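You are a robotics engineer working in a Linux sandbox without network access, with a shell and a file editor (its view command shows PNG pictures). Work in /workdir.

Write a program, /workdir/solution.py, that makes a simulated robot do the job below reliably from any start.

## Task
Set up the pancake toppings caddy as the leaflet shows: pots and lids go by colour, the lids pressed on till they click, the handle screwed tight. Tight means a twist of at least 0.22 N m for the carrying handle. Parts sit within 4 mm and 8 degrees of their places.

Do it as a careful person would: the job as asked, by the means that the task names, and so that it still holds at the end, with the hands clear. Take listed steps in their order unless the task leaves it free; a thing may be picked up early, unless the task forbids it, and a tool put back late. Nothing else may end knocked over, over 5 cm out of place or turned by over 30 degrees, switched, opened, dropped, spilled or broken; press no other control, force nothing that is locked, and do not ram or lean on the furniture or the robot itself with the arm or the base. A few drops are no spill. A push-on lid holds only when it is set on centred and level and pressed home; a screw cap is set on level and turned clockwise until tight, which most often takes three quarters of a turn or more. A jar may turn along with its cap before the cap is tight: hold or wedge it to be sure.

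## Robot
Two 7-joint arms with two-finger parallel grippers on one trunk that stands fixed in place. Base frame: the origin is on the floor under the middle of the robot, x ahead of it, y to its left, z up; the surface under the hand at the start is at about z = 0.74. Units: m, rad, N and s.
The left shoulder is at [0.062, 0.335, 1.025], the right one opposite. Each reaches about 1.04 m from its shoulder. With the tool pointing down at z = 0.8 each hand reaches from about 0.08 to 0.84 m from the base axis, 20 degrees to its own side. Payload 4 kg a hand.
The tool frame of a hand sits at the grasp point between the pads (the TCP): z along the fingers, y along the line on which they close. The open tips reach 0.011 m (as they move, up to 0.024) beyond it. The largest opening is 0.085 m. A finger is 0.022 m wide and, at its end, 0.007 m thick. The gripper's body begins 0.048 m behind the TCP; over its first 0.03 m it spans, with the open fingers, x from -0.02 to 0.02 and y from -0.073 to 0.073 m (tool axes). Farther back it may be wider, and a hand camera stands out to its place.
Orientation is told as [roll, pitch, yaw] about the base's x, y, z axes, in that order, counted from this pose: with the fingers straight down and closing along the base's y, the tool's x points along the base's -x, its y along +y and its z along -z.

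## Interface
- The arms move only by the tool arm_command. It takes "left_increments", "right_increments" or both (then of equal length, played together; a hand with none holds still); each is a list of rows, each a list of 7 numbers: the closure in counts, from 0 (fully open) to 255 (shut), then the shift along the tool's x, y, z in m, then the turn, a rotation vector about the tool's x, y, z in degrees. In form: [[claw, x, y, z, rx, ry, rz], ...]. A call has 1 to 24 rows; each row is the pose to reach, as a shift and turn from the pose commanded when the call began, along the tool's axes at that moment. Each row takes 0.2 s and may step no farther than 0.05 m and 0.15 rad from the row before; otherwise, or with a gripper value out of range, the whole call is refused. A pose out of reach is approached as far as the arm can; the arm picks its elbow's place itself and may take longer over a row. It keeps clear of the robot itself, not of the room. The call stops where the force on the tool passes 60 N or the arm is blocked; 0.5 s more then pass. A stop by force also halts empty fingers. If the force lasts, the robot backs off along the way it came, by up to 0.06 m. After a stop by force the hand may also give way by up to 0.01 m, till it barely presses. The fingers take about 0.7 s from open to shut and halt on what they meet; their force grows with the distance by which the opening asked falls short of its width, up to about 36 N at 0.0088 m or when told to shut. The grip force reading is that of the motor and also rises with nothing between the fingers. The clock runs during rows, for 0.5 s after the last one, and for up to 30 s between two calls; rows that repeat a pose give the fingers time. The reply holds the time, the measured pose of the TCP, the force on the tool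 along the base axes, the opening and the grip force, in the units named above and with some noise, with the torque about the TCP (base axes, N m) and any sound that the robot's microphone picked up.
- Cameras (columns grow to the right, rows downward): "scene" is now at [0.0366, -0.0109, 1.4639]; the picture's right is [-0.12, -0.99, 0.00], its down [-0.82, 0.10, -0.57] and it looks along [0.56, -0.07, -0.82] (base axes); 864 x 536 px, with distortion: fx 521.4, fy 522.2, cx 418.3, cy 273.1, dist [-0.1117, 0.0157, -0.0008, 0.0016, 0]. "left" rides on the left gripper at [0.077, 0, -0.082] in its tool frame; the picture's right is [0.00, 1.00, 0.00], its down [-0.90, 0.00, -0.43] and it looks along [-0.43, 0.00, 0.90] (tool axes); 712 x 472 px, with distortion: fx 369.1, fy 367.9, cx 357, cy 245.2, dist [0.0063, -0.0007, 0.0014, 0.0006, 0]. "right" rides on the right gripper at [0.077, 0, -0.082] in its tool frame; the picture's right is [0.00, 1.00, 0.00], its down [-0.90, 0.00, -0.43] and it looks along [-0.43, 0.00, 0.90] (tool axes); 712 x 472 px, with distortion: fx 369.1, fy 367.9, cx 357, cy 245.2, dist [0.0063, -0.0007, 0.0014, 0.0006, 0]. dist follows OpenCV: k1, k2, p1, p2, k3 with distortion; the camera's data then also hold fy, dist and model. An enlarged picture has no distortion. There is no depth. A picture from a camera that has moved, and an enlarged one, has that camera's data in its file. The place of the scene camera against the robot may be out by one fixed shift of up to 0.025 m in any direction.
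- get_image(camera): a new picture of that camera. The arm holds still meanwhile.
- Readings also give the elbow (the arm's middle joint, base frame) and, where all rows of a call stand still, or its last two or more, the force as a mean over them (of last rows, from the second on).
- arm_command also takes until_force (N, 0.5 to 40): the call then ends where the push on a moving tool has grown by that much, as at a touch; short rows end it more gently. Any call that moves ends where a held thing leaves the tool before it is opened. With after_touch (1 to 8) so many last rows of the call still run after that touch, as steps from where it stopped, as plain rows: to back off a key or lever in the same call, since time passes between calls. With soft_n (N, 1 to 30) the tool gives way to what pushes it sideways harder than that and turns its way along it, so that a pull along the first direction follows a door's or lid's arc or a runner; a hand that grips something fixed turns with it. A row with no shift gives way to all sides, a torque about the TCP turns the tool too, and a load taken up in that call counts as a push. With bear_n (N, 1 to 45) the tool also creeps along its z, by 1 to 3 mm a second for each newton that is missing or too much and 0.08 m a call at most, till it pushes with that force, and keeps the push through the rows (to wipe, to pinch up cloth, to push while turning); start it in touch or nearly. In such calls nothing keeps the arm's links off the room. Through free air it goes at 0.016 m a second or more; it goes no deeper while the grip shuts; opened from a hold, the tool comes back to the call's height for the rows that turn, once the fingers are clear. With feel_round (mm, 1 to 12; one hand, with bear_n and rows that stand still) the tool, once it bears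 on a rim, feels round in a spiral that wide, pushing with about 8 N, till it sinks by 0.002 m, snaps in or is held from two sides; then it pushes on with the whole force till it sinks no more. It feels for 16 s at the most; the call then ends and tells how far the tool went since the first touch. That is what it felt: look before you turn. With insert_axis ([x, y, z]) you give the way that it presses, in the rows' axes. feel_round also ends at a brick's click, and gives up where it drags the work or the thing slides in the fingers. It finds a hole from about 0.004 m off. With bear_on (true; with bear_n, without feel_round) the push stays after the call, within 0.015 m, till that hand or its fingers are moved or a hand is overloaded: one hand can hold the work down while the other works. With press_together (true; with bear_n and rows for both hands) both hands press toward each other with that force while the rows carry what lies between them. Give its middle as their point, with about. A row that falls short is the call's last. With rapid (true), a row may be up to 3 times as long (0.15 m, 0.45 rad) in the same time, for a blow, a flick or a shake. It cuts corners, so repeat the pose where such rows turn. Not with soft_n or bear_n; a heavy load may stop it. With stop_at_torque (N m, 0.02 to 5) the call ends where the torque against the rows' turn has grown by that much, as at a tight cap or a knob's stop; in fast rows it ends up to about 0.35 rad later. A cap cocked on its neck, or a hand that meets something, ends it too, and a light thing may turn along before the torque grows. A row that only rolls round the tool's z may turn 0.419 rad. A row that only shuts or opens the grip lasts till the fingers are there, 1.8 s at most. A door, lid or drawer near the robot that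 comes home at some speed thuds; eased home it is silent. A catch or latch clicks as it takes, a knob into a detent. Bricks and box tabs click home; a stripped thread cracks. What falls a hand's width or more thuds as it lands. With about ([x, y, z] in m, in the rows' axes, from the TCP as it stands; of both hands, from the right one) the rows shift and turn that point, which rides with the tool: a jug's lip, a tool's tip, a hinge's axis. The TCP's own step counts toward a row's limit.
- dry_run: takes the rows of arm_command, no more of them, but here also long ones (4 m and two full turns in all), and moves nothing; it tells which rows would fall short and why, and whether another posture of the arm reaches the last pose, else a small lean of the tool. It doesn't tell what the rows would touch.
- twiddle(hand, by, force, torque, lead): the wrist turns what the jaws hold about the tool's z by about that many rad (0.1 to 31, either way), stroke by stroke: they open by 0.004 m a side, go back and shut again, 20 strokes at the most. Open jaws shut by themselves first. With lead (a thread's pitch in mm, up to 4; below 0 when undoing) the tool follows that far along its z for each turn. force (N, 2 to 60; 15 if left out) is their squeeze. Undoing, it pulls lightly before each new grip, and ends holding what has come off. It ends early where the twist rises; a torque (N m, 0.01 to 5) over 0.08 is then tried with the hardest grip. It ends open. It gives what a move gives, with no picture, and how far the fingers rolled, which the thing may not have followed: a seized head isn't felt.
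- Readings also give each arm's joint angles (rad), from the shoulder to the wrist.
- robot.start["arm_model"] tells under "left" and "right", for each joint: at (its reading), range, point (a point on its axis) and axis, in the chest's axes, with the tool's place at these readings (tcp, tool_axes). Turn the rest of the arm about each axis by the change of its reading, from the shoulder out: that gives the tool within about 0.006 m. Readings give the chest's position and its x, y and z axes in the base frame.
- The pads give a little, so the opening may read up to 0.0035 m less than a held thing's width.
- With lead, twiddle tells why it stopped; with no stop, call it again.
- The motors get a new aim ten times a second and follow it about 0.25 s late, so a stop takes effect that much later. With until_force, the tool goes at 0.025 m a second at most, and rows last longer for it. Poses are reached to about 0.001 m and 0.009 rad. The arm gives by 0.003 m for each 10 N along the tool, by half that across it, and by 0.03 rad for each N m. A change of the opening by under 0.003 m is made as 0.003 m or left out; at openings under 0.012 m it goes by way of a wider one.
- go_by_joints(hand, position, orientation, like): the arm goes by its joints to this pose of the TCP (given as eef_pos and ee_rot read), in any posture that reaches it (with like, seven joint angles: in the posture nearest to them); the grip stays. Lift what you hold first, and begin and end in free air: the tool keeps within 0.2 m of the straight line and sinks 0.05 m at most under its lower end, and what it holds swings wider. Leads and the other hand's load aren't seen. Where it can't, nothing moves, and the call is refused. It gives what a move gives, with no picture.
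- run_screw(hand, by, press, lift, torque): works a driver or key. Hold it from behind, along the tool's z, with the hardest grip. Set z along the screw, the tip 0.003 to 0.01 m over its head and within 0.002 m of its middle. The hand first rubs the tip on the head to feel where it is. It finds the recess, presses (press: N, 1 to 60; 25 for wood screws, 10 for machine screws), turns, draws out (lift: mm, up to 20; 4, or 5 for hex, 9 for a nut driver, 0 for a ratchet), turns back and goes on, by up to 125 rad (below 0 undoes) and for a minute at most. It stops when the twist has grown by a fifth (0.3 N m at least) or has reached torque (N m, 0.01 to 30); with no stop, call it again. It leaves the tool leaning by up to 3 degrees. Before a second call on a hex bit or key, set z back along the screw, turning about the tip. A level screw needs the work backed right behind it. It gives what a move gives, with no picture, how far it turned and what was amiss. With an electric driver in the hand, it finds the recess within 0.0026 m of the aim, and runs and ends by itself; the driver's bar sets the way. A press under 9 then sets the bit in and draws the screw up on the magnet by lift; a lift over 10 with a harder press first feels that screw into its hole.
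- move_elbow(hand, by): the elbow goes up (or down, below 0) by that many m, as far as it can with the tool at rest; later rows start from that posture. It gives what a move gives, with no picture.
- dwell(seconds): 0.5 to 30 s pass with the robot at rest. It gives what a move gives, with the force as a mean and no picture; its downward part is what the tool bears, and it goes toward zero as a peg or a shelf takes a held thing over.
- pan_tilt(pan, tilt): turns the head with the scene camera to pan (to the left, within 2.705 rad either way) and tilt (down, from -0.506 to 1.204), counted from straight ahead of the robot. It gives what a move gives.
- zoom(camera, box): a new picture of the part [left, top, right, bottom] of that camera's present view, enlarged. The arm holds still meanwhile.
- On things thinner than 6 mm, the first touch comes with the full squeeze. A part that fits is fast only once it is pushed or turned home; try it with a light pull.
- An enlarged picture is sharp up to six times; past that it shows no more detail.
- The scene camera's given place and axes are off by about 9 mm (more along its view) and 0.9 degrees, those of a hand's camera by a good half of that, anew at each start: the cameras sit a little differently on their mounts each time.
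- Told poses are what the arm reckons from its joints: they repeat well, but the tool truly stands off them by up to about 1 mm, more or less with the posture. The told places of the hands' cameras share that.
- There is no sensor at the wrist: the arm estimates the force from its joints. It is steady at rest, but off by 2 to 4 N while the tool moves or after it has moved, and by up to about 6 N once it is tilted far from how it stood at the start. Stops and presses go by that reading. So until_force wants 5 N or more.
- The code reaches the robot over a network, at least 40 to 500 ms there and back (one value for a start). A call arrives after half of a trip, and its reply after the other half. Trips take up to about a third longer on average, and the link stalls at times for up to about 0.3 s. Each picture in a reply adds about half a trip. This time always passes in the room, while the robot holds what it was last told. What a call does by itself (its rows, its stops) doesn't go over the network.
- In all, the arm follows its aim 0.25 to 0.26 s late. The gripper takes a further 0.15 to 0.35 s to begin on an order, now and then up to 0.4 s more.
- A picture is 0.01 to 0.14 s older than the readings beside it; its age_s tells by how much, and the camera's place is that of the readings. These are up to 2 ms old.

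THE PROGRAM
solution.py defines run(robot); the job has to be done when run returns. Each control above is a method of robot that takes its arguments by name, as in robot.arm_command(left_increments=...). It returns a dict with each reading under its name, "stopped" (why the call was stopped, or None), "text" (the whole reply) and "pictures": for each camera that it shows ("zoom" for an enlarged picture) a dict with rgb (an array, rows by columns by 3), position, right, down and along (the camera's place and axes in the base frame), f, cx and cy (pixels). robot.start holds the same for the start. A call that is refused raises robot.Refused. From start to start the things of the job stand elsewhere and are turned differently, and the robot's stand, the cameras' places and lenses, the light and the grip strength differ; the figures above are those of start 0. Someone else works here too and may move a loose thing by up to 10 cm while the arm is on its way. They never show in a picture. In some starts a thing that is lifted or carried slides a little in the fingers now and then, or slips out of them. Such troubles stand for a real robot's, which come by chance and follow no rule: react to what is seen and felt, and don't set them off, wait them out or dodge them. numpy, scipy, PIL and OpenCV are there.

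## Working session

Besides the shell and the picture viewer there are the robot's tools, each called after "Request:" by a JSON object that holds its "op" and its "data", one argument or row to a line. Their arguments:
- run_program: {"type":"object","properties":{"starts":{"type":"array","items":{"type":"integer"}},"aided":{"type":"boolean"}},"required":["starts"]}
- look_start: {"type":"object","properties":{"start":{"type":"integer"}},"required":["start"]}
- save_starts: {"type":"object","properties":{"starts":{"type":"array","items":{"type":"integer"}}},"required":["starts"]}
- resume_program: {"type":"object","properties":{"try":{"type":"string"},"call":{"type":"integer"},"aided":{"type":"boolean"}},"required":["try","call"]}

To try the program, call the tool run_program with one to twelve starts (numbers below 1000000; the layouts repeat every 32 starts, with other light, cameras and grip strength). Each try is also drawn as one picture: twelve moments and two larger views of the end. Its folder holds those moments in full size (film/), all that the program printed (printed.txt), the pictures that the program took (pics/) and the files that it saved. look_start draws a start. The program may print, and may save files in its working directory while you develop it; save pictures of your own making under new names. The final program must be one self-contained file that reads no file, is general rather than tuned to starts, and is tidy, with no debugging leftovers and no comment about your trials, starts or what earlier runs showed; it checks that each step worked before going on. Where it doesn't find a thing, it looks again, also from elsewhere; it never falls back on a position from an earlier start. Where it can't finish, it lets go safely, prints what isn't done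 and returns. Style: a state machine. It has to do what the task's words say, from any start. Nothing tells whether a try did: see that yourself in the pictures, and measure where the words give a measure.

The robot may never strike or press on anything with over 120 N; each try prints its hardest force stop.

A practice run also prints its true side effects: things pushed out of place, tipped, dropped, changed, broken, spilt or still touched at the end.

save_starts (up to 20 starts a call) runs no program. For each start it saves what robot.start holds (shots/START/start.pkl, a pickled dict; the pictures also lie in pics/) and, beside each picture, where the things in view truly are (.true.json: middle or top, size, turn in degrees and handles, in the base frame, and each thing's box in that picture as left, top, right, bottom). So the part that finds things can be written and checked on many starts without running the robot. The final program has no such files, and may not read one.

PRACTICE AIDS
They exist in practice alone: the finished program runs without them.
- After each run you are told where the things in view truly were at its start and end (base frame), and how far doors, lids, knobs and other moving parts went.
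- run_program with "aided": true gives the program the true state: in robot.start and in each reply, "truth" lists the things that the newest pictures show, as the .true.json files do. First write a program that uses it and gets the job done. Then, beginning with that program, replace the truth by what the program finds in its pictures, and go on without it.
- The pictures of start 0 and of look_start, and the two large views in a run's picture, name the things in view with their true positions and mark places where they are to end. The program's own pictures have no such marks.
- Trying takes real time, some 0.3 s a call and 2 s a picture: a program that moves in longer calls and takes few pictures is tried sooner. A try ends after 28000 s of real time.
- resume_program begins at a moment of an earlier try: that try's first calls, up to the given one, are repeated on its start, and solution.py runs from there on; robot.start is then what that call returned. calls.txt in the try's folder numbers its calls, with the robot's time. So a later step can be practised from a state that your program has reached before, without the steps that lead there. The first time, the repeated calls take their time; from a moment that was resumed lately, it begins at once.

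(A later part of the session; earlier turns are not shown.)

Request:
{"op": "run_program", "data": {
  "starts": [659556,274247,784207,382359,840216,730394,888795,782237,690111,562176,36801,887554]
}}

```text
start 659556: the program ran to its end; ended at 1019 s after 536 calls; force stops 0; side effects: none; picture: runs/044_start659556/film.png
truly, at the start (base frame, m): marble cooler middle [0.384, -0.169, 0.783], turned 49.0 degrees; ice pack middle [0.69, -0.061, 0.748], turned 86.0 degrees; ice pack middle [0.695, -0.196, 0.748], turned 67.0 degrees; sour cream pot middle [0.774, -0.392, 0.766], turned -93.0 degrees; apple sauce pot middle [0.605, -0.306, 0.766], turned 68.0 degrees; chives pot middle [0.689, -0.366, 0.766], turned -77.0 degrees; cranberry pot middle [0.61, -0.399, 0.766], turned -91.0 degrees; caddy deck middle [0.479, 0.152, 0.754], turned 38.0 degrees; topping spoon middle [0.729, 0.304, 0.809], turned -92.0 degrees; topping spoon middle [0.727, 0.254, 0.809], turned -92.0 degrees; topping spoon middle [0.726, 0.204, 0.809], turned -92.0 degrees; topping spoon middle [0.724, 0.154, 0.809], turned -92.0 degrees; blue pot lid middle [0.797, -0.531, 0.752], turned 98.0 degrees; yellow pot lid middle [0.522, -0.464, 0.752], turned 85.0 degrees; green pot lid middle [0.533, -0.568, 0.752], turned -13.0 degrees; red pot lid middle [0.413, -0.402, 0.752], turned -149.0 degrees
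truly, at the end (base frame, m): marble cooler middle [0.384, -0.168, 0.783], turned 49.0 degrees; sour cream pot middle [0.321, -0.181, 0.797], turned 140.0 degrees; apple sauce pot middle [0.387, -0.106, 0.797], turned 111.0 degrees; chives pot middle [0.381, -0.232, 0.797], turned -12.0 degrees; cranberry pot middle [0.446, -0.156, 0.797], turned -67.0 degrees; caddy deck middle [0.384, -0.168, 0.799], turned 49.0 degrees; topping spoon middle [0.351, -0.265, 0.815], turned 49.0 degrees; topping spoon middle [0.292, -0.215, 0.815], turned 49.0 degrees; topping spoon middle [0.416, -0.071, 0.815], turned 49.0 degrees; topping spoon middle [0.475, -0.122, 0.815], turned 49.0 degrees; blue pot lid middle [0.321, -0.181, 0.828], turned 66.0 degrees; yellow pot lid middle [0.387, -0.106, 0.828], turned 130.0 degrees; green pot lid middle [0.381, -0.232, 0.828], turned 50.0 degrees; red pot lid middle [0.446, -0.156, 0.828], turned -120.0 degrees; carrying handle middle [0.384, -0.168, 0.846], turned 141.0 degrees; bridge bar middle [0.48, 0.7, 0.745], turned -90.0 degrees
The caddy is set up.

start 274247: the program ran to its end; ended at 1339 s after 623 calls; force stops 0; side effects: none; picture: runs/044_start274247/film.png
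truly, at the start (base frame, m): marble cooler middle [0.451, -0.018, 0.783], turned 26.0 degrees; ice pack middle [0.729, 0.069, 0.748], turned 3.0 degrees; ice pack middle [0.652, 0.063, 0.748], turned -178.0 degrees; sour cream pot middle [0.764, -0.306, 0.766], turned -98.0 degrees; apple sauce pot middle [0.588, -0.21, 0.766], turned 82.0 degrees; chives pot middle [0.675, -0.168, 0.766], turned -96.0 degrees; cranberry pot middle [0.601, -0.316, 0.766], turned -108.0 degrees; caddy deck middle [0.456, 0.259, 0.754], turned -78.0 degrees; topping spoon middle [0.699, 0.443, 0.809], turned -90.0 degrees; topping spoon middle [0.699, 0.393, 0.809], turned -90.0 degrees; topping spoon middle [0.699, 0.343, 0.809], turned -90.0 degrees; topping spoon middle [0.698, 0.293, 0.809], turned -90.0 degrees; blue pot lid middle [0.699, -0.428, 0.752], turned -169.0 degrees; yellow pot lid middle [0.472, -0.368, 0.752], turned -57.0 degrees; green pot lid middle [0.606, -0.445, 0.752], turned -81.0 degrees; red pot lid middle [0.448, -0.205, 0.752], turned -179.0 degrees
truly, at the end (base frame, m): marble cooler middle [0.451, -0.018, 0.783], turned 26.0 degrees; sour cream pot middle [0.512, -0.03, 0.797], turned -95.0 degrees; apple sauce pot middle [0.424, -0.075, 0.797], turned 121.0 degrees; chives pot middle [0.478, 0.039, 0.797], turned -64.0 degrees; cranberry pot middle [0.389, -0.005, 0.797], turned -121.0 degrees; caddy deck middle [0.451, -0.018, 0.799], turned -154.0 degrees; topping spoon middle [0.518, 0.059, 0.815], turned -154.0 degrees; topping spoon middle [0.383, -0.095, 0.815], turned -154.0 degrees; topping spoon middle [0.348, -0.025, 0.815], turned -154.0 degrees; topping spoon middle [0.554, -0.011, 0.815], turned -154.0 degrees; blue pot lid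 middle [0.512, -0.03, 0.828], turned -130.0 degrees; yellow pot lid middle [0.424, -0.075, 0.828], turned -4.0 degrees; green pot lid middle [0.478, 0.039, 0.828], turned -19.0 degrees; red pot lid middle [0.389, -0.005, 0.828], turned -174.0 degrees; carrying handle middle [0.451, -0.018, 0.846], turned 37.0 degrees; end cap middle [0.505, 0.495, 0.748], turned -90.0 degrees
deck: left arm: stopped in row 5 (left hand): the held thing left the tool; the commanded pose is now the measured one
handle: it is no longer between the fingers
The caddy is set up.

start 784207: the program ran to its end; ended at 927 s after 527 calls; force stops 0; side effects: none; picture: runs/044_start784207/film.png
truly, at the start (base frame, m): marble cooler middle [0.571, -0.047, 0.783], turned 90.0 degrees; ice pack middle [0.549, 0.181, 0.748], turned 82.0 degrees; ice pack middle [0.725, 0.039, 0.748], turned 9.0 degrees; sour cream pot middle [0.785, -0.305, 0.766], turned -80.0 degrees; apple sauce pot middle [0.607, -0.215, 0.766], turned -82.0 degrees; chives pot middle [0.717, -0.2, 0.766], turned -58.0 degrees; cranberry pot middle [0.663, -0.321, 0.766], turned -148.0 degrees; caddy deck middle [0.494, 0.338, 0.754], turned 10.0 degrees; topping spoon middle [0.702, 0.442, 0.809], turned -91.0 degrees; topping spoon middle [0.702, 0.392, 0.809], turned -91.0 degrees; topping spoon middle [0.701, 0.342, 0.809], turned -91.0 degrees; topping spoon middle [0.701, 0.292, 0.809], turned -91.0 degrees; blue pot lid middle [0.761, -0.439, 0.752], turned 165.0 degrees; yellow pot lid middle [0.464, -0.339, 0.752], turned -160.0 degrees; green pot lid middle [0.581, -0.42, 0.752], turned -93.0 degrees; red pot lid middle [0.5, -0.245, 0.752], turned -101.0 degrees
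truly, at the end (base frame, m): marble cooler middle [0.571, -0.047, 0.783], turned 90.0 degrees; sour cream pot middle [0.611, 0.002, 0.797], turned -34.0 degrees; apple sauce pot middle [0.609, -0.097, 0.797], turned -35.0 degrees; chives pot middle [0.533, 0.004, 0.797], turned 32.0 degrees; cranberry pot middle [0.532, -0.097, 0.797], turned -108.0 degrees; caddy deck middle [0.571, -0.047, 0.799], turned -90.0 degrees; topping spoon middle [0.61, -0.143, 0.815], turned -90.0 degrees; topping spoon middle [0.531, -0.142, 0.815], turned -90.0 degrees; topping spoon middle [0.533, 0.048, 0.815], turned -90.0 degrees; topping spoon middle [0.611, 0.048, 0.815], turned -89.0 degrees; blue pot lid middle [0.611, 0.002, 0.828], turned -162.0 degrees; yellow pot lid middle [0.609, -0.097, 0.828], turned -164.0 degrees; green pot lid middle [0.533, 0.004, 0.828], turned -92.0 degrees; red pot lid middle [0.532, -0.097, 0.828], turned -75.0 degrees; carrying handle middle [0.571, -0.047, 0.846], turned -162.0 degrees; end cap middle [0.505, 0.495, 0.748], turned -90.0 degrees
The caddy is set up.

start 382359: the program ran to its end; ended at 1312 s after 585 calls; force stops 0; side effects: none; picture: runs/044_start382359/film.png
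truly, at the start (base frame, m): marble cooler middle [0.548, -0.055, 0.783], turned -91.0 degrees; ice pack middle [0.689, 0.017, 0.748], turned -2.0 degrees; ice pack middle [0.722, -0.131, 0.748], turned -1.0 degrees; sour cream pot middle [0.694, -0.325, 0.766], turned -96.0 degrees; apple sauce pot middle [0.565, -0.268, 0.766], turned -94.0 degrees; chives pot middle [0.681, -0.246, 0.766], turned -86.0 degrees; cranberry pot middle [0.597, -0.37, 0.766], turned -121.0 degrees; caddy deck middle [0.482, 0.169, 0.754], turned 0.0 degrees; topping spoon middle [0.713, 0.389, 0.809], turned -92.0 degrees; topping spoon middle [0.712, 0.339, 0.809], turned -92.0 degrees; topping spoon middle [0.711, 0.289, 0.809], turned -92.0 degrees; topping spoon middle [0.709, 0.239, 0.809], turned -92.0 degrees; blue pot lid middle [0.833, -0.344, 0.752], turned 79.0 degrees; yellow pot lid middle [0.441, -0.374, 0.752], turned 141.0 degrees; green pot lid middle [0.672, -0.465, 0.752], turned -10.0 degrees; red pot lid middle [0.361, -0.157, 0.752], turned -176.0 degrees
truly, at the end (base frame, m): marble cooler middle [0.548, -0.055, 0.783], turned -91.0 degrees; ice pack middle [0.551, -0.005, 0.762], turned 89.0 degrees; sour cream pot middle [0.587, -0.006, 0.797], turned -45.0 degrees; apple sauce pot middle [0.585, -0.106, 0.797], turned -8.0 degrees; chives pot middle [0.509, -0.004, 0.797], turned 34.0 degrees; cranberry pot middle [0.508, -0.104, 0.797], turned -81.0 degrees; caddy deck middle [0.548, -0.055, 0.799], turned -91.0 degrees; topping spoon middle [0.585, -0.15, 0.815], turned -91.0 degrees; topping spoon middle [0.508, -0.149, 0.815], turned -92.0 degrees; topping spoon middle [0.51, 0.041, 0.815], turned -91.0 degrees; topping spoon middle [0.588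, 0.04, 0.815], turned -91.0 degrees; blue pot lid middle [0.587, -0.006, 0.828], turned 109.0 degrees; yellow pot lid middle [0.585, -0.106, 0.828], turned 146.0 degrees; green pot lid middle [0.509, -0.004, 0.828], turned 3.0 degrees; red pot lid middle [0.508, -0.104, 0.828], turned 176.0 degrees; carrying handle middle [0.548, -0.055, 0.846], turned -120.0 degrees
The caddy is set up.

start 840216: the program ran to its end; ended at 1130 s after 546 calls; force stops 0; side effects: none; picture: runs/044_start840216/film.png
truly, at the start (base frame, m): marble cooler middle [0.564, -0.026, 0.783], turned -93.0 degrees; ice pack middle [0.81, 0.291, 0.748], turned 166.0 degrees; ice pack middle [0.748, -0.063, 0.748], turned 7.0 degrees; sour cream pot middle [0.695, -0.299, 0.766], turned -47.0 degrees; apple sauce pot middle [0.604, -0.208, 0.766], turned -91.0 degrees; chives pot middle [0.705, -0.195, 0.766], turned -77.0 degrees; cranberry pot middle [0.6, -0.315, 0.766], turned -60.0 degrees; caddy deck middle [0.477, 0.24, 0.754], turned -94.0 degrees; topping spoon middle [0.705, 0.439, 0.809], turned -98.0 degrees; topping spoon middle [0.698, 0.389, 0.809], turned -98.0 degrees; topping spoon middle [0.691, 0.34, 0.809], turned -98.0 degrees; topping spoon middle [0.684, 0.29, 0.809], turned -98.0 degrees; blue pot lid middle [0.769, -0.404, 0.752], turned -99.0 degrees; yellow pot lid middle [0.457, -0.38, 0.752], turned 85.0 degrees; green pot lid middle [0.579, -0.463, 0.752], turned -27.0 degrees; red pot lid middle [0.424, -0.258, 0.752], turned 38.0 degrees
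truly, at the end (base frame, m): marble cooler middle [0.564, -0.026, 0.783], turned -93.0 degrees; ice pack middle [0.561, -0.077, 0.762], turned 87.0 degrees; sour cream pot middle [0.605, 0.022, 0.797], turned -7.0 degrees; apple sauce pot middle [0.599, -0.079, 0.797], turned -145.0 degrees; chives pot middle [0.528, 0.025, 0.797], turned 24.0 degrees; cranberry pot middle [0.522, -0.076, 0.797], turned -21.0 degrees; caddy deck middle [0.563, -0.026, 0.799], turned -93.0 degrees; topping spoon middle [0.597, -0.123, 0.815], turned -93.0 degrees; topping spoon middle [0.519, -0.119, 0.815], turned -93.0 degrees; topping spoon middle [0.529, 0.071, 0.815], turned -93.0 degrees; topping spoon middle [0.607, 0.067, 0.815], turned -95.0 degrees; blue pot lid middle [0.605, 0.022, 0.828], turned -81.0 degrees; yellow pot lid middle [0.599, -0.079, 0.828], turned 87.0 degrees; green pot lid middle [0.528, 0.025, 0.828], turned 59.0 degrees; red pot lid middle [0.522, -0.076, 0.828], turned 60.0 degrees; carrying handle middle [0.564, -0.026, 0.846], turned 87.0 degrees
The caddy is set up.

start 730394: the program ran to its end; ended at 4102 s after 1313 calls; force stops 0; side effects: none; picture: runs/044_start730394/film.png
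truly, at the start (base frame, m): marble cooler middle [0.567, 0.02, 0.783], turned 98.0 degrees; ice pack middle [0.735, 0.13, 0.748], turned 0.0 degrees; ice pack middle [0.731, -0.025, 0.748], turned 3.0 degrees; sour cream pot middle [0.884, -0.28, 0.766], turned 89.0 degrees; apple sauce pot middle [0.64, -0.19, 0.766], turned 156.0 degrees; chives pot middle [0.729, -0.145, 0.766], turned -166.0 degrees; cranberry pot middle [0.736, -0.29, 0.766], turned -119.0 degrees; caddy deck middle [0.491, 0.379, 0.754], turned -16.0 degrees; topping spoon middle [0.721, 0.446, 0.809], turned -99.0 degrees; topping spoon middle [0.713, 0.397, 0.809], turned -99.0 degrees; topping spoon middle [0.705, 0.348, 0.809], turned -99.0 degrees; topping spoon middle [0.698, 0.298, 0.809], turned -99.0 degrees; blue pot lid middle [0.77, -0.418, 0.752], turned 115.0 degrees; yellow pot lid middle [0.558, -0.289, 0.752], turned -144.0 degrees; green pot lid middle [0.677, -0.388, 0.752], turned -100.0 degrees; red pot lid middle [0.548, -0.182, 0.752], turned -77.0 degrees
truly, at the end (base frame, m): marble cooler middle [0.567, 0.02, 0.783], turned 98.0 degrees; ice pack middle [0.56, 0.069, 0.762], turned 97.0 degrees; ice pack middle [0.683, -0.168, 0.767], turned 27.0 degrees; sour cream pot middle [0.884, -0.28, 0.766], turned 89.0 degrees; apple sauce pot middle [0.636, -0.192, 0.766], turned 157.0 degrees; chives pot middle [0.729, -0.145, 0.766], turned -166.0 degrees; cranberry pot middle [0.736, -0.29, 0.766], turned -119.0 degrees; caddy deck middle [0.491, 0.379, 0.754], turned -16.0 degrees; topping spoon middle [0.721, 0.446, 0.809], turned -99.0 degrees; topping spoon middle [0.713, 0.397, 0.809], turned -99.0 degrees; topping spoon middle [0.705, 0.348, 0.809],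 turned -99.0 degrees; topping spoon middle [0.698, 0.298, 0.809], turned -99.0 degrees; blue pot lid middle [0.77, -0.418, 0.752], turned 115.0 degrees; yellow pot lid middle [0.558, -0.289, 0.752], turned -144.0 degrees; green pot lid middle [0.677, -0.388, 0.752], turned -100.0 degrees; red pot lid middle [0.548, -0.182, 0.752], turned -77.0 degrees
ice pack: left arm: stopped in row 11 (left hand): the held thing left the tool; the commanded pose is now the measured one
ice pack: no grip gets it to its place
ice pack: no grip gets it to its place
ice pack: no grip gets it to its place
ice pack: the ice pack is nowhere to be seen
ice pack: no grip gets it to its place
ice pack: no grip gets it to its place
ice pack: no grip gets it to its place
ice pack: no grip gets it to its place
ice pack: the ice pack is nowhere to be seen
ice pack: the ice pack is nowhere to be seen
ice pack: the ice pack is nowhere to be seen
ice pack: no grip gets it to its place
ice pack: no grip gets it to its place
Not done: ice pack, deck, handle, red pot, green pot, yellow pot, blue pot, red lid, green lid, yellow lid, blue lid, spoon, spoon, spoon, spoon

start 888795: the program ran to its end; ended at 1247 s after 635 calls; force stops 0; side effects: none; picture: runs/044_start888795/film.png
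truly, at the start (base frame, m): marble cooler middle [0.488, 0.087, 0.783], turned 22.0 degrees; ice pack middle [0.706, 0.084, 0.748], turned -15.0 degrees; ice pack middle [0.711, -0.08, 0.748], turned 0.0 degrees; sour cream pot middle [0.735, -0.3, 0.766], turned -102.0 degrees; apple sauce pot middle [0.627, -0.214, 0.766], turned -88.0 degrees; chives pot middle [0.708, -0.196, 0.766], turned -96.0 degrees; cranberry pot middle [0.642, -0.319, 0.766], turned -76.0 degrees; caddy deck middle [0.519, 0.337, 0.754], turned 11.0 degrees; topping spoon middle [0.725, 0.405, 0.809], turned -89.0 degrees; topping spoon middle [0.726, 0.355, 0.809], turned -89.0 degrees; topping spoon middle [0.727, 0.305, 0.809], turned -89.0 degrees; topping spoon middle [0.728, 0.255, 0.809], turned -89.0 degrees; blue pot lid middle [0.717, -0.417, 0.752], turned -52.0 degrees; yellow pot lid middle [0.436, -0.282, 0.752], turned 26.0 degrees; green pot lid middle [0.609, -0.434, 0.752], turned 26.0 degrees; red pot lid middle [0.491, -0.104, 0.752], turned -93.0 degrees
truly, at the end (base frame, m): marble cooler middle [0.488, 0.087, 0.783], turned 22.0 degrees; ice pack middle [0.441, 0.068, 0.762], turned 22.0 degrees; sour cream pot middle [0.426, 0.104, 0.797], turned -111.0 degrees; apple sauce pot middle [0.519, 0.142, 0.797], turned -38.0 degrees; chives pot middle [0.455, 0.031, 0.797], turned -62.0 degrees; cranberry pot middle [0.548, 0.068, 0.797], turned -88.0 degrees; caddy deck middle [0.487, 0.087, 0.799], turned 22.0 degrees; topping spoon middle [0.56, 0.159, 0.815], turned 22.0 degrees; topping spoon middle [0.59, 0.086, 0.815], turned 22.0 degrees; topping spoon middle [0.384, 0.087, 0.815], turned 22.0 degrees; topping spoon middle [0.414, 0.015, 0.815],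 turned 23.0 degrees; blue pot lid middle [0.426, 0.104, 0.828], turned -12.0 degrees; yellow pot lid middle [0.519, 0.142, 0.828], turned 69.0 degrees; green pot lid middle [0.455, 0.031, 0.828], turned 71.0 degrees; red pot lid middle [0.548, 0.068, 0.828], turned -88.0 degrees; carrying handle middle [0.488, 0.087, 0.846], turned -43.0 degrees
spoon: it faces the wrong way
spoon: it faces the wrong way
The caddy is set up.

start 782237: the program ran to its end; ended at 3305 s after 970 calls; force stops 0; side effects: none; picture: runs/044_start782237/film.png
truly, at the start (base frame, m): marble cooler middle [0.554, 0.062, 0.783], turned -87.0 degrees; ice pack middle [0.728, 0.191, 0.748], turned -1.0 degrees; ice pack middle [0.732, 0.042, 0.748], turned 4.0 degrees; sour cream pot middle [0.725, -0.213, 0.766], turned -61.0 degrees; apple sauce pot middle [0.598, -0.111, 0.766], turned -83.0 degrees; chives pot middle [0.716, -0.097, 0.766], turned 7.0 degrees; cranberry pot middle [0.624, -0.22, 0.766], turned -65.0 degrees; caddy deck middle [0.504, 0.38, 0.754], turned 94.0 degrees; topping spoon middle [0.646, 0.522, 0.809], turned -66.0 degrees; topping spoon middle [0.666, 0.477, 0.809], turned -66.0 degrees; topping spoon middle [0.686, 0.431, 0.809], turned -66.0 degrees; topping spoon middle [0.706, 0.385, 0.809], turned -66.0 degrees; blue pot lid middle [0.757, -0.344, 0.752], turned 136.0 degrees; yellow pot lid middle [0.457, -0.302, 0.752], turned -137.0 degrees; green pot lid middle [0.588, -0.365, 0.752], turned -120.0 degrees; red pot lid middle [0.396, -0.027, 0.752], turned -20.0 degrees
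truly, at the end (base frame, m): marble cooler middle [0.554, 0.062, 0.783], turned -87.0 degrees; sour cream pot middle [0.518, 0.009, 0.797], turned -39.0 degrees; apple sauce pot middle [0.512, 0.109, 0.797], turned -14.0 degrees; chives pot middle [0.596, 0.015, 0.797], turned 82.0 degrees; cranberry pot middle [0.59, 0.114, 0.797], turned -22.0 degrees; caddy deck middle [0.555, 0.061, 0.799], turned 93.0 degrees; topping spoon middle [0.588, 0.158, 0.815], turned 94.0 degrees; topping spoon middle [0.511, 0.155, 0.815], turned 93.0 degrees; topping spoon middle [0.521, -0.036, 0.815], turned 93.0 degrees; topping spoon middle [0.598, -0.031, 0.815], turned 93.0 degrees; blue pot lid middle [0.518, 0.009, 0.828], turned 175.0 degrees; yellow pot lid middle [0.512, 0.109, 0.828], turned -68.0 degrees; green pot lid middle [0.596, 0.015, 0.828], turned -110.0 degrees; red pot lid middle [0.59, 0.114, 0.828], turned 35.0 degrees; carrying handle middle [0.554, 0.062, 0.846], turned -24.0 degrees; end cap middle [0.505, 0.595, 0.748], turned -90.0 degrees
spoon: it slipped out of the fingers
spoon: no grip gets it to its place
spoon: no grip gets it to its place
spoon: no grip gets it to its place
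spoon: no grip gets it to its place
spoon: no grip gets it to its place
spoon: no grip gets it to its place
spoon: no grip gets it to its place
The caddy is set up.

start 690111: the program ran to its end; ended at 1577 s after 728 calls; force stops 0; side effects: none; picture: runs/044_start690111/film.png
truly, at the start (base frame, m): marble cooler middle [0.471, 0.028, 0.783], turned 177.0 degrees; ice pack middle [0.681, 0.162, 0.748], turned 180.0 degrees; ice pack middle [0.694, -0.059, 0.748], turned 13.0 degrees; sour cream pot middle [0.792, -0.248, 0.766], turned 137.0 degrees; apple sauce pot middle [0.603, -0.116, 0.766], turned -100.0 degrees; chives pot middle [0.692, -0.188, 0.766], turned -102.0 degrees; cranberry pot middle [0.605, -0.203, 0.766], turned -90.0 degrees; caddy deck middle [0.529, 0.343, 0.754], turned -102.0 degrees; topping spoon middle [0.715, 0.505, 0.809], turned -90.0 degrees; topping spoon middle [0.716, 0.455, 0.809], turned -90.0 degrees; topping spoon middle [0.716, 0.405, 0.809], turned -90.0 degrees; topping spoon middle [0.716, 0.355, 0.809], turned -90.0 degrees; blue pot lid middle [0.681, -0.435, 0.752], turned -140.0 degrees; yellow pot lid middle [0.56, -0.316, 0.752], turned -87.0 degrees; green pot lid middle [0.698, -0.285, 0.752], turned 174.0 degrees; red pot lid middle [0.402, -0.124, 0.752], turned -101.0 degrees
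truly, at the end (base frame, m): marble cooler middle [0.471, 0.028, 0.783], turned 177.0 degrees; ice pack middle [0.521, 0.024, 0.762], turned 177.0 degrees; sour cream pot middle [0.518, -0.012, 0.797], turned 76.0 degrees; apple sauce pot middle [0.419, -0.008, 0.797], turned -49.0 degrees; chives pot middle [0.522, 0.065, 0.797], turned -72.0 degrees; cranberry pot middle [0.423, 0.068, 0.797], turned -130.0 degrees; caddy deck middle [0.47, 0.028, 0.799], turned 177.0 degrees; topping spoon middle [0.567, 0.062, 0.815], turned 177.0 degrees; topping spoon middle [0.563, -0.016, 0.815], turned 177.0 degrees; topping spoon middle [0.377, 0.072, 0.815], turned 177.0 degrees; topping spoon middle [0.373, -0.006, 0.815], turned 175.0 degrees; blue pot lid middle [0.518, -0.012, 0.828], turned -112.0 degrees; yellow pot lid middle [0.419, -0.008, 0.828], turned -43.0 degrees; green pot lid middle [0.522, 0.065, 0.828], turned -138.0 degrees; red pot lid middle [0.423, 0.068, 0.828], turned -81.0 degrees; carrying handle middle [0.471, 0.028, 0.846], turned 41.0 degrees
blue pot: right arm: stopped in row 4 (right hand): the held thing left the tool; the commanded pose is now the measured one
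spoon: left arm: stopped in row 13 (left hand): the held thing left the tool; the commanded pose is now the measured one
spoon: right arm: stopped in row 6 (right hand): the held thing left the tool; the commanded pose is now the measured one
The caddy is set up.

start 562176: the program ran to its end; ended at 1049 s after 574 calls; force stops 0; side effects: none; picture: runs/044_start562176/film.png
truly, at the start (base frame, m): marble cooler middle [0.544, -0.046, 0.783], turned 0.0 degrees; ice pack middle [0.734, 0.028, 0.748], turned -2.0 degrees; ice pack middle [0.741, -0.14, 0.748], turned -2.0 degrees; sour cream pot middle [0.73, -0.348, 0.766], turned -145.0 degrees; apple sauce pot middle [0.524, -0.201, 0.766], turned -114.0 degrees; chives pot middle [0.625, -0.26, 0.766], turned -74.0 degrees; cranberry pot middle [0.631, -0.348, 0.766], turned 116.0 degrees; caddy deck middle [0.466, 0.157, 0.754], turned 178.0 degrees; topping spoon middle [0.739, 0.376, 0.809], turned -94.0 degrees; topping spoon middle [0.736, 0.326, 0.809], turned -94.0 degrees; topping spoon middle [0.733, 0.276, 0.809], turned -94.0 degrees; topping spoon middle [0.73, 0.226, 0.809], turned -94.0 degrees; blue pot lid middle [0.723, -0.444, 0.752], turned -70.0 degrees; yellow pot lid middle [0.339, -0.32, 0.752], turned 121.0 degrees; green pot lid middle [0.552, -0.468, 0.752], turned 172.0 degrees; red pot lid middle [0.505, -0.291, 0.752], turned 77.0 degrees
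truly, at the end (base frame, m): marble cooler middle [0.544, -0.046, 0.783], turned 0.0 degrees; ice pack middle [0.495, -0.044, 0.762], turned -1.0 degrees; sour cream pot middle [0.593, -0.084, 0.797], turned -165.0 degrees; apple sauce pot middle [0.494, -0.085, 0.797], turned -95.0 degrees; chives pot middle [0.594, -0.008, 0.797], turned -54.0 degrees; cranberry pot middle [0.494, -0.007, 0.797], turned 90.0 degrees; caddy deck middle [0.544, -0.046, 0.799], turned -180.0 degrees; topping spoon middle [0.639, -0.085, 0.815], turned -180.0 degrees; topping spoon middle [0.449, -0.085, 0.815], turned 178.0 degrees; topping spoon middle [0.638, -0.007, 0.815], turned -180.0 degrees; topping spoon middle [0.449, -0.007, 0.815], turned -180.0 degrees; blue pot lid middle [0.593, -0.084, 0.828], turned -42.0 degrees; yellow pot lid middle [0.494, -0.085, 0.828], turned 160.0 degrees; green pot lid middle [0.594, -0.008, 0.828], turned -140.0 degrees; red pot lid middle [0.494, -0.007, 0.828], turned 85.0 degrees; carrying handle middle [0.544, -0.046, 0.846], turned 115.0 degrees
The caddy is set up.

start 36801: the program ran to its end; ended at 1341 s after 638 calls; force stops 0; side effects: none; picture: runs/044_start36801/film.png
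truly, at the start (base frame, m): marble cooler middle [0.49, 0.01, 0.783], turned 69.0 degrees; ice pack middle [0.735, 0.08, 0.748], turned 0.0 degrees; ice pack middle [0.687, -0.074, 0.748], turned 170.0 degrees; sour cream pot middle [0.769, -0.29, 0.766], turned -69.0 degrees; apple sauce pot middle [0.549, -0.192, 0.766], turned -146.0 degrees; chives pot middle [0.698, -0.203, 0.766], turned -78.0 degrees; cranberry pot middle [0.647, -0.308, 0.766], turned -57.0 degrees; caddy deck middle [0.489, 0.353, 0.754], turned -174.0 degrees; topping spoon middle [0.73, 0.443, 0.809], turned -81.0 degrees; topping spoon middle [0.737, 0.394, 0.809], turned -81.0 degrees; topping spoon middle [0.745, 0.344, 0.809], turned -81.0 degrees; topping spoon middle [0.752, 0.295, 0.809], turned -81.0 degrees; blue pot lid middle [0.774, -0.427, 0.752], turned -23.0 degrees; yellow pot lid middle [0.468, -0.341, 0.752], turned 170.0 degrees; green pot lid middle [0.496, -0.468, 0.752], turned -141.0 degrees; red pot lid middle [0.453, -0.198, 0.752], turned -100.0 degrees
truly, at the end (base frame, m): marble cooler middle [0.489, 0.01, 0.783], turned 69.0 degrees; sour cream pot middle [0.434, -0.023, 0.797], turned -26.0 degrees; apple sauce pot middle [0.47, 0.07, 0.797], turned -83.0 degrees; chives pot middle [0.507, -0.051, 0.797], turned -22.0 degrees; cranberry pot middle [0.544, 0.042, 0.797], turned -23.0 degrees; caddy deck middle [0.489, 0.01, 0.799], turned 69.0 degrees; topping spoon middle [0.559, 0.084, 0.815], turned 69.0 degrees; topping spoon middle [0.487, 0.112, 0.815], turned 68.0 degrees; topping spoon middle [0.49, -0.093, 0.815], turned 68.0 degrees; topping spoon middle [0.418, -0.064, 0.815], turned 69.0 degrees; blue pot lid middle [0.434, -0.023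, 0.828], turned 21.0 degrees; yellow pot lid middle [0.47, 0.07, 0.828], turned -125.0 degrees; green pot lid middle [0.507, -0.051, 0.828], turned -71.0 degrees; red pot lid middle [0.544, 0.042, 0.828], turned -75.0 degrees; carrying handle middle [0.489, 0.01, 0.846], turned 17.0 degrees; end cap middle [0.505, 0.495, 0.748], turned -90.0 degrees
handle: left arm: stopped in row 8 (left hand): the held thing left the tool; the commanded pose is now the measured one
The caddy is set up.

start 887554: the program ran to its end; ended at 1133 s after 604 calls; force stops 0; side effects: none; picture: runs/044_start887554/film.png
truly, at the start (base frame, m): marble cooler middle [0.524, 0.068, 0.783], turned -172.0 degrees; ice pack middle [0.708, -0.039, 0.748], turned -176.0 degrees; ice pack middle [0.785, -0.03, 0.748], turned 0.0 degrees; sour cream pot middle [0.751, -0.231, 0.766], turned -80.0 degrees; apple sauce pot middle [0.677, -0.17, 0.766], turned -83.0 degrees; chives pot middle [0.771, -0.158, 0.766], turned -94.0 degrees; cranberry pot middle [0.675, -0.248, 0.766], turned -103.0 degrees; caddy deck middle [0.456, 0.318, 0.754], turned 78.0 degrees; topping spoon middle [0.691, 0.481, 0.809], turned -90.0 degrees; topping spoon middle [0.69, 0.431, 0.809], turned -90.0 degrees; topping spoon middle [0.69, 0.381, 0.809], turned -90.0 degrees; topping spoon middle [0.69, 0.331, 0.809], turned -90.0 degrees; blue pot lid middle [0.86, -0.333, 0.752], turned -96.0 degrees; yellow pot lid middle [0.569, -0.199, 0.752], turned -101.0 degrees; green pot lid middle [0.594, -0.353, 0.752], turned 23.0 degrees; red pot lid middle [0.399, -0.096, 0.752], turned -33.0 degrees
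truly, at the end (base frame, m): marble cooler middle [0.524, 0.068, 0.783], turned -172.0 degrees; sour cream pot middle [0.469, 0.099, 0.797], turned -99.0 degrees; apple sauce pot middle [0.568, 0.114, 0.797], turned -26.0 degrees; chives pot middle [0.481, 0.022, 0.797], turned -62.0 degrees; cranberry pot middle [0.579, 0.037, 0.797], turned -142.0 degrees; caddy deck middle [0.524, 0.068, 0.799], turned 9.0 degrees; topping spoon middle [0.436, 0.015, 0.815], turned 8.0 degrees; topping spoon middle [0.424, 0.092, 0.815], turned 8.0 degrees; topping spoon middle [0.624, 0.043, 0.815], turned 9.0 degrees; topping spoon middle [0.612, 0.12, 0.815], turned 9.0 degrees; blue pot lid middle [0.469, 0.099, 0.828], turned -38.0 degrees; yellow pot lid middle [0.568, 0.114, 0.828], turned -80.0 degrees; green pot lid middle [0.481, 0.022, 0.828], turned 66.0 degrees; red pot lid middle [0.579, 0.037, 0.828], turned -28.0 degrees; carrying handle middle [0.524, 0.068, 0.846], turned -126.0 degrees; end cap middle [0.555, 0.545, 0.748], turned -90.0 degrees
The caddy is set up.
```

```bash
cd /workdir; cp /tmp/solution_044.py dev/solution_044.py; ls runs/044_start730394 runs/044_start730394/film; cat src/60_planning.py
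```

```text
runs/044_start730394:
calls.txt
film
film.png
pics
printed.txt
solution.py

runs/044_start730394/film:
00_0s.png
01_130s.png
02_345s.png
03_718s.png
04_1059s.png
05_1438s.png
06_2014s.png
07_2387s.png
08_2752s.png
09_3233s.png
10_3719s.png
11_4102s.png
# --------------------------------------------------------------------------------------
# Planning: which hand takes a part how, where it sets it down, and by which way it goes.
# --------------------------------------------------------------------------------------

ROOM = 0.012
REGRIP_COST = 4.0
CARRY_COST = 2.0
TRAVEL_STEP = 0.025
HEADROOM = 0.018
CARRYING_HEIGHT, TRAVELLING_HEIGHT = 0.028, 0.065
FLAT = (ICE_PACK, DECK, SPOON)

# The grip is taken on the part turned by `way`, one of its alike turns; the move is `final` if it ends in a seat.
Plan = namedtuple("Plan", "cost arm grip way goal final")


def room_for(arm, grip, tool, solids):
    """How clear the open hand stays on its way down to the tool pose."""
    skin = hand_model(round((grip.width + grip.slack) * 1000)).skin
    room = ROOM
    for height in (0, 0.015, 0.035, 0.06, 0.09):
        if room > 0.001:
            room = clearance(moved(arm.in_reach(shift(z=height) @ tool), skin), solids, room)
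    return room


def easiest_hold(arm, grip, part, place, solids):
    """The alike turn of the part at the place for which the grip, and a rise from it, come easiest: (cost, turn)."""
    rise = shift(z=part.entry if place.holder else 0.025)
    ways = turns(15) if part.model is SPOON and not place.holder else part.model.alike
    tools = [place.where @ way @ grip.tool for way in ways]
    strains = [max(arm.strain(tool), arm.strain(rise @ tool)) for tool in tools]
    best = (np.inf, np.eye(4))
    for index in np.argsort(strains):
        if strains[index] >= best[0]:
            break
        room = room_for(arm, grip, tools[index], solids)
        eye, middle = moved(rise @ tools[index], HAND_CAMERA), moved(rise @ place.where, [part.model.middle])
        blind = any(solid.hides(eye, middle, 0.012)[0] for solid in solids if solid.high[2] > middle[0, 2] + 0.02)
        cost = strains[index] + 3 * (1 - room / ROOM) ** 2 + blind
        if room > 0.001 and cost < best[0]:
            best = (cost, ways[index])
    return best


def resting_places(table, part):
    """Where the part may be set down to take it with another grip or the other hand."""
    places = [Place(None, level(spot, yaw) @ rest) for spot in table.free_spots(part) for rest in part.rests
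              for yaw in ([0] if part.model.round and not tilt_of(rest) else np.radians([0, 120, 240]))]
    if part.model is SPOON:
        places += [hole._replace(seat=hole.seat @ way) for hole in table.holes(part) for way in turns(30)]
    return places


def plan_transfer(table, arms, part, held=None, set_down=False):
    """The first move on the cheapest way into a seat, or None.

    `held` is the (arm, grip) that has the part now; with `set_down` it is to be set down and taken anew first.
    """
    options = [(arm, grip) for arm in arms for grip in part.grips] + ([held] if held else [])
    solids = table.solids(part)

    def holds(place):
        return place, [easiest_hold(arm, grip, part, place, solids) for arm, grip in options]

    def cheapest(origin, targets):
        plans = [Plan(pick + put + grip.cost + CARRY_COST * apart(origin[0].where, place.where) + to_go,
                      arm, grip, way, place._replace(seat=place.seat @ turned), not to_go)
                 for (place, target), to_go in targets
                 for (arm, grip), (pick, way), (put, turned) in zip(options, origin[1], target)
                 if (grip.final or to_go and not origin[0].holder) and pick + put + to_go < np.inf]
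        return min(plans, key=lambda plan: plan.cost, default=Plan(np.inf, *[None] * 5))

    if held:
        start = Place(None, held[0].tool), [(0 if option is held else np.inf, np.eye(4)) for option in options]
    else:
        start = holds(part.place)
    finals = [(holds(seat), 0) for seat in table.vacant(part, table.cooler, part.seats)]
    regrips = []
    if set_down or cheapest(start, finals).cost > REGRIP_COST + 2:
        rests = [holds(place) for place in resting_places(table, part)]
        for _ in range(2):
            regrips = [(rest, REGRIP_COST + cheapest(rest, finals + regrips).cost) for rest in rests]
    plan = cheapest(start, regrips if set_down else finals + regrips)
    return plan if plan.cost < np.inf else None


def plan_push(table, arms, part):
    """How shut fingers can slide the part toward a place where a grip can take it: (arm, tool pose, shift), or None.

    They press on top of a flat part, and stand behind any other.
    """
    if part.holder:
        return None
    solids, own = table.solids(part), part.model.at(part.where)
    skin, hand = moved(part.where, part.model.skin), hand_model(0).skin
    flat = part.model in FLAT
    height = Relief(own).under(np.array([part.middle]), 3)[0] if flat else skin[:, 2].min() + 0.0025

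    def room(push):
        return nearness(skin + push, solids, 0.07)

    def awkwardness(push):
        x, y, _ = part.middle + push
        far = min(length((x, y) - arm.shoulder[:2]) for arm in arms) - 0.6
        there = Place(None, shift(*push) @ part.where)
        hold = min(easiest_hold(arm, grip, part, there, solids)[0] + grip.cost for arm in arms for grip in part.grips)
        return 0.05 * min(hold, 10) + 2 * max(far, 0.4 - x, abs(y) - 0.4, 0) - room(push) + 0.05 * length(push)

    def at_part(push, yaw, pitch, ahead):
        points = moved(tool := tool_pose((0, 0, 0), bearing(push) + yaw, pitch), hand)
        tips = points[points[:, 2] < points[:, 2].min() + 0.001].mean(0)
        tool = shift(*np.r_[part.middle[:2], height] - tips + ahead * push / length(push)) @ tool
        while not flat and nearness(moved(tool, hand), own, 0.005) < 0.005:
            tool = shift(*-0.003 * push / length(push)) @ tool
        return tool

    stay, shares = np.zeros(3), np.linspace(0, 1, 7)
    pushes = [way[:3, 0] * span for way in turns(15) for span in (0.04, 0.08, 0.12)]
    pushes = [push for push in pushes if min(room(push * share) for share in shares) > min(room(stay), 0.006) - 0.001]
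    for push in itertools.takewhile(np.any, sorted([stay] + pushes, key=awkwardness)):
        tools = [at_part(push, *np.radians(angles), ahead) for ahead in (0, 0.005)[:1 + flat]
                 for angles in itertools.product(range(0, 360, 90), range(-30, 31, 15))]
        for arm, tool in sorted(itertools.product(arms, tools), key=lambda option: option[0].strain(option[1])):
            way = [shift(z=0.04) @ tool] + [shift(*push * share) @ tool for share in shares]
            if all(arm.strain(at) < np.inf and nearness(moved(at, hand), solids, 0.003) > 0.002 for at in way):
                return arm, tool, push
    return None


class Relief:
    """The height of what stands on the table, on a grid."""

    CELL = 0.003
    CORNER = np.array([0.0, -0.9])

    def __init__(self, solids):
        heights = np.full((400, 600), TABLE, np.float32)
        for solid in solids:
            footprint = np.zeros(heights.shape, np.uint8)
            cv2.fillConvexPoly(footprint, cv2.convexHull(np.int32(self.cells(solid.points)[:, ::-1].copy())), 1)
            cells = np.argwhere(footprint)
            roofs = solid.planes[solid.planes[:, 2] > 0.3]
            tops = -((cells * self.CELL + self.CORNER) @ roofs[:, :2].T + roofs[:, 3]) / roofs[:, 2]
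            np.maximum.at(heights, tuple(cells.T), tops.min(1, initial=solid.high[2]))
        brushes = {mm: cv2.getStructuringElement(cv2.MORPH_ELLIPSE, (2 * mm // 3 + 1,) * 2) for mm in (3, 15, 36)}
        self.grown = {mm: cv2.dilate(heights, brush) for mm, brush in brushes.items()}

    def cells(self, points):
        return np.round((points[:, :2] - self.CORNER) / self.CELL).astype(int)

    def under(self, points, margin_mm):
        """The greatest height within the margin of each point."""
        return self.grown[margin_mm][tuple(np.clip(self.cells(points), 0, (399, 599)).T)]


def curves(start, goal):
    """Lines over the table from place to place: the straight one, then bows to either side."""
    chord = goal[:2] - start[:2]
    aside = np.array([-chord[1], chord[0]]) / (length(chord) + 1e-9)
    share = np.linspace(0, 1, 40)[:, None]
    for along, bow in [(0.5, 0)] + list(itertools.product((0.2, 0.6, 1.0, 1.3), (0.1, -0.1, 0.22, -0.22, 0.36, -0.36))):
        line = start[:2] + 2 * share * (1 - share) * (along * chord + bow * aside) + share ** 2 * chord
        low, high = np.min([start[:2], goal[:2], (0.31, -0.58)], 0), np.max([start[:2], goal[:2], (0.85, 0.50)], 0)
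        if np.all((line > low - 0.001) & (line < high + 0.001)):
            yield line


def sweeps(start, goal, line, rolling):
    """Poses along the line, for both ways round: the tool turns about the vertical, or is `rolling` about its axis."""
    (first_yaw, first_lean), (last_yaw, last_lean) = yaw_and_lean(start), yaw_and_lean(goal)
    run = np.r_[0, np.cumsum(np.linalg.norm(np.diff(line, axis=0), axis=1) + 1e-9)]
    short = wrapped(last_yaw - first_yaw)

    def pose_at(share, swing):
        x, y = (np.interp(share * run[-1], run, column) for column in line.T)
        lean = (moved(turn("z", -rolling * swing * share), first_lean) * (1 - share)
                + moved(turn("z", rolling * swing * (1 - share)), last_lean) * share)
        return (level((x, y, start[2, 3] * (1 - share) + goal[2, 3] * share), first_yaw + swing * share)
                @ from_step(np.r_[0, 0, 0, lean]) @ pose(rotation=FINGERS_DOWN))

    for swing in (short, short - np.copysign(2 * np.pi, short)):
        count = 2 + int(max(run[-1] / TRAVEL_STEP, (abs(swing) + length(last_lean - first_lean)) / 0.13))
        yield [pose_at(share, swing) for share in np.linspace(0, 1, count)]


def over_the_top(arm, way, body, relief, floor):
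    """The way, raised wherever the body (tool frame) would come too near to things or to the table."""
    steps = np.arange(len(way))
    slack = 0.03 * np.maximum(abs(steps - steps[:, None]) - 1, 0)
    for _ in range(2):
        way, needed = [arm.in_reach(tool) for tool in way], []
        for step, tool in enumerate(way):
            points = moved(tool, body)
            ground = relief.under(points, 15 if 1 < step < len(way) - 2 else 3)
            needed.append(tool[2, 3] + max((np.maximum(ground + HEADROOM, TABLE + floor) - points[:, 2]).max(), 0))
        way = [shift(z=height - tool[2, 3]) @ tool for tool, height in zip(way, (needed - slack).max(1))]
    return way


def route(arm, goal, hand, load, solids):
    """A clear way to the goal. A load (points in the tool frame) goes low and over bare table as far as it can."""
    start, relief, body = arm.tool, Relief(solids), np.vstack([hand, load])

    def clear_ways(rolling):
        for line in curves(place_of(start), place_of(goal)):
            for way in sweeps(start, goal, line, rolling):
                if len(load):
                    way[1:-1] = [shift(z=TABLE - moved(tool, body)[:, 2].min()) @ tool for tool in way[1:-1]]
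                way = over_the_top(arm, way, body, relief, CARRYING_HEIGHT if len(load) else TRAVELLING_HEIGHT)
                if arm.can_follow(way):
                    yield way + [goal]

    def risk(way):
        return sum(0.3 + 25 * (points[:, 2].min() - TABLE) + 1.5 * (relief.under(points, 36).max() > TABLE + 0.002)
                   + 3 * ramp(points[:, 0].mean(), 0.38, 0.30) for points in (moved(tool, load) for tool in way))

    for ways in map(clear_ways, (False, True)):
        if way := min(ways, key=risk, default=None) if len(load) else next(ways, None):
            return way
    raise Trouble(f"no clear way for the {arm.name} hand")


def viewpoints(arm, point, distance, slant, used, solids, margin):
    """Tool poses with a clear view of the point: first the easy ones near that slant, least like the `used` ones."""
    def novelty(tool, other):
        baseline = length(moved(tool, HAND_CAMERA) - moved(other, HAND_CAMERA)) / distance
        return min(baseline, 0.7) * 4 + min(length(to_step(inverse(other) @ tool)[3:]), 1.6)

    def cost(tool):
        swing = abs(arm.posture(tool).twist - arm.reading("joint angles")[6])
        return (arm.strain(tool) - 3 * lean_of(tool) + 3 * abs(np.arcsin(tool[2, 0]) + slant) + 0.1 * swing
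                - min((novelty(tool, other) for other in used), default=0))

    tools = [aimed(point, yaw, pitch, distance) for yaw in np.radians(np.arange(0, 360, 20))
             for pitch in (0.35, 0.15, -0.05, -0.25, -0.5, -0.75)]
    screens = [solid for solid in solids if solid.distance(np.array([point]), 0.01) > 0.005]
    for tool in sorted((tool for tool in tools if arm.strain(tool) < np.inf), key=cost):
        if (clearance(moved(tool, arm.hand.skin), solids, margin) >= margin
                and not any(screen.hides(moved(tool, HAND_CAMERA), np.array([point]))[0] for screen in screens)):
            yield tool
```

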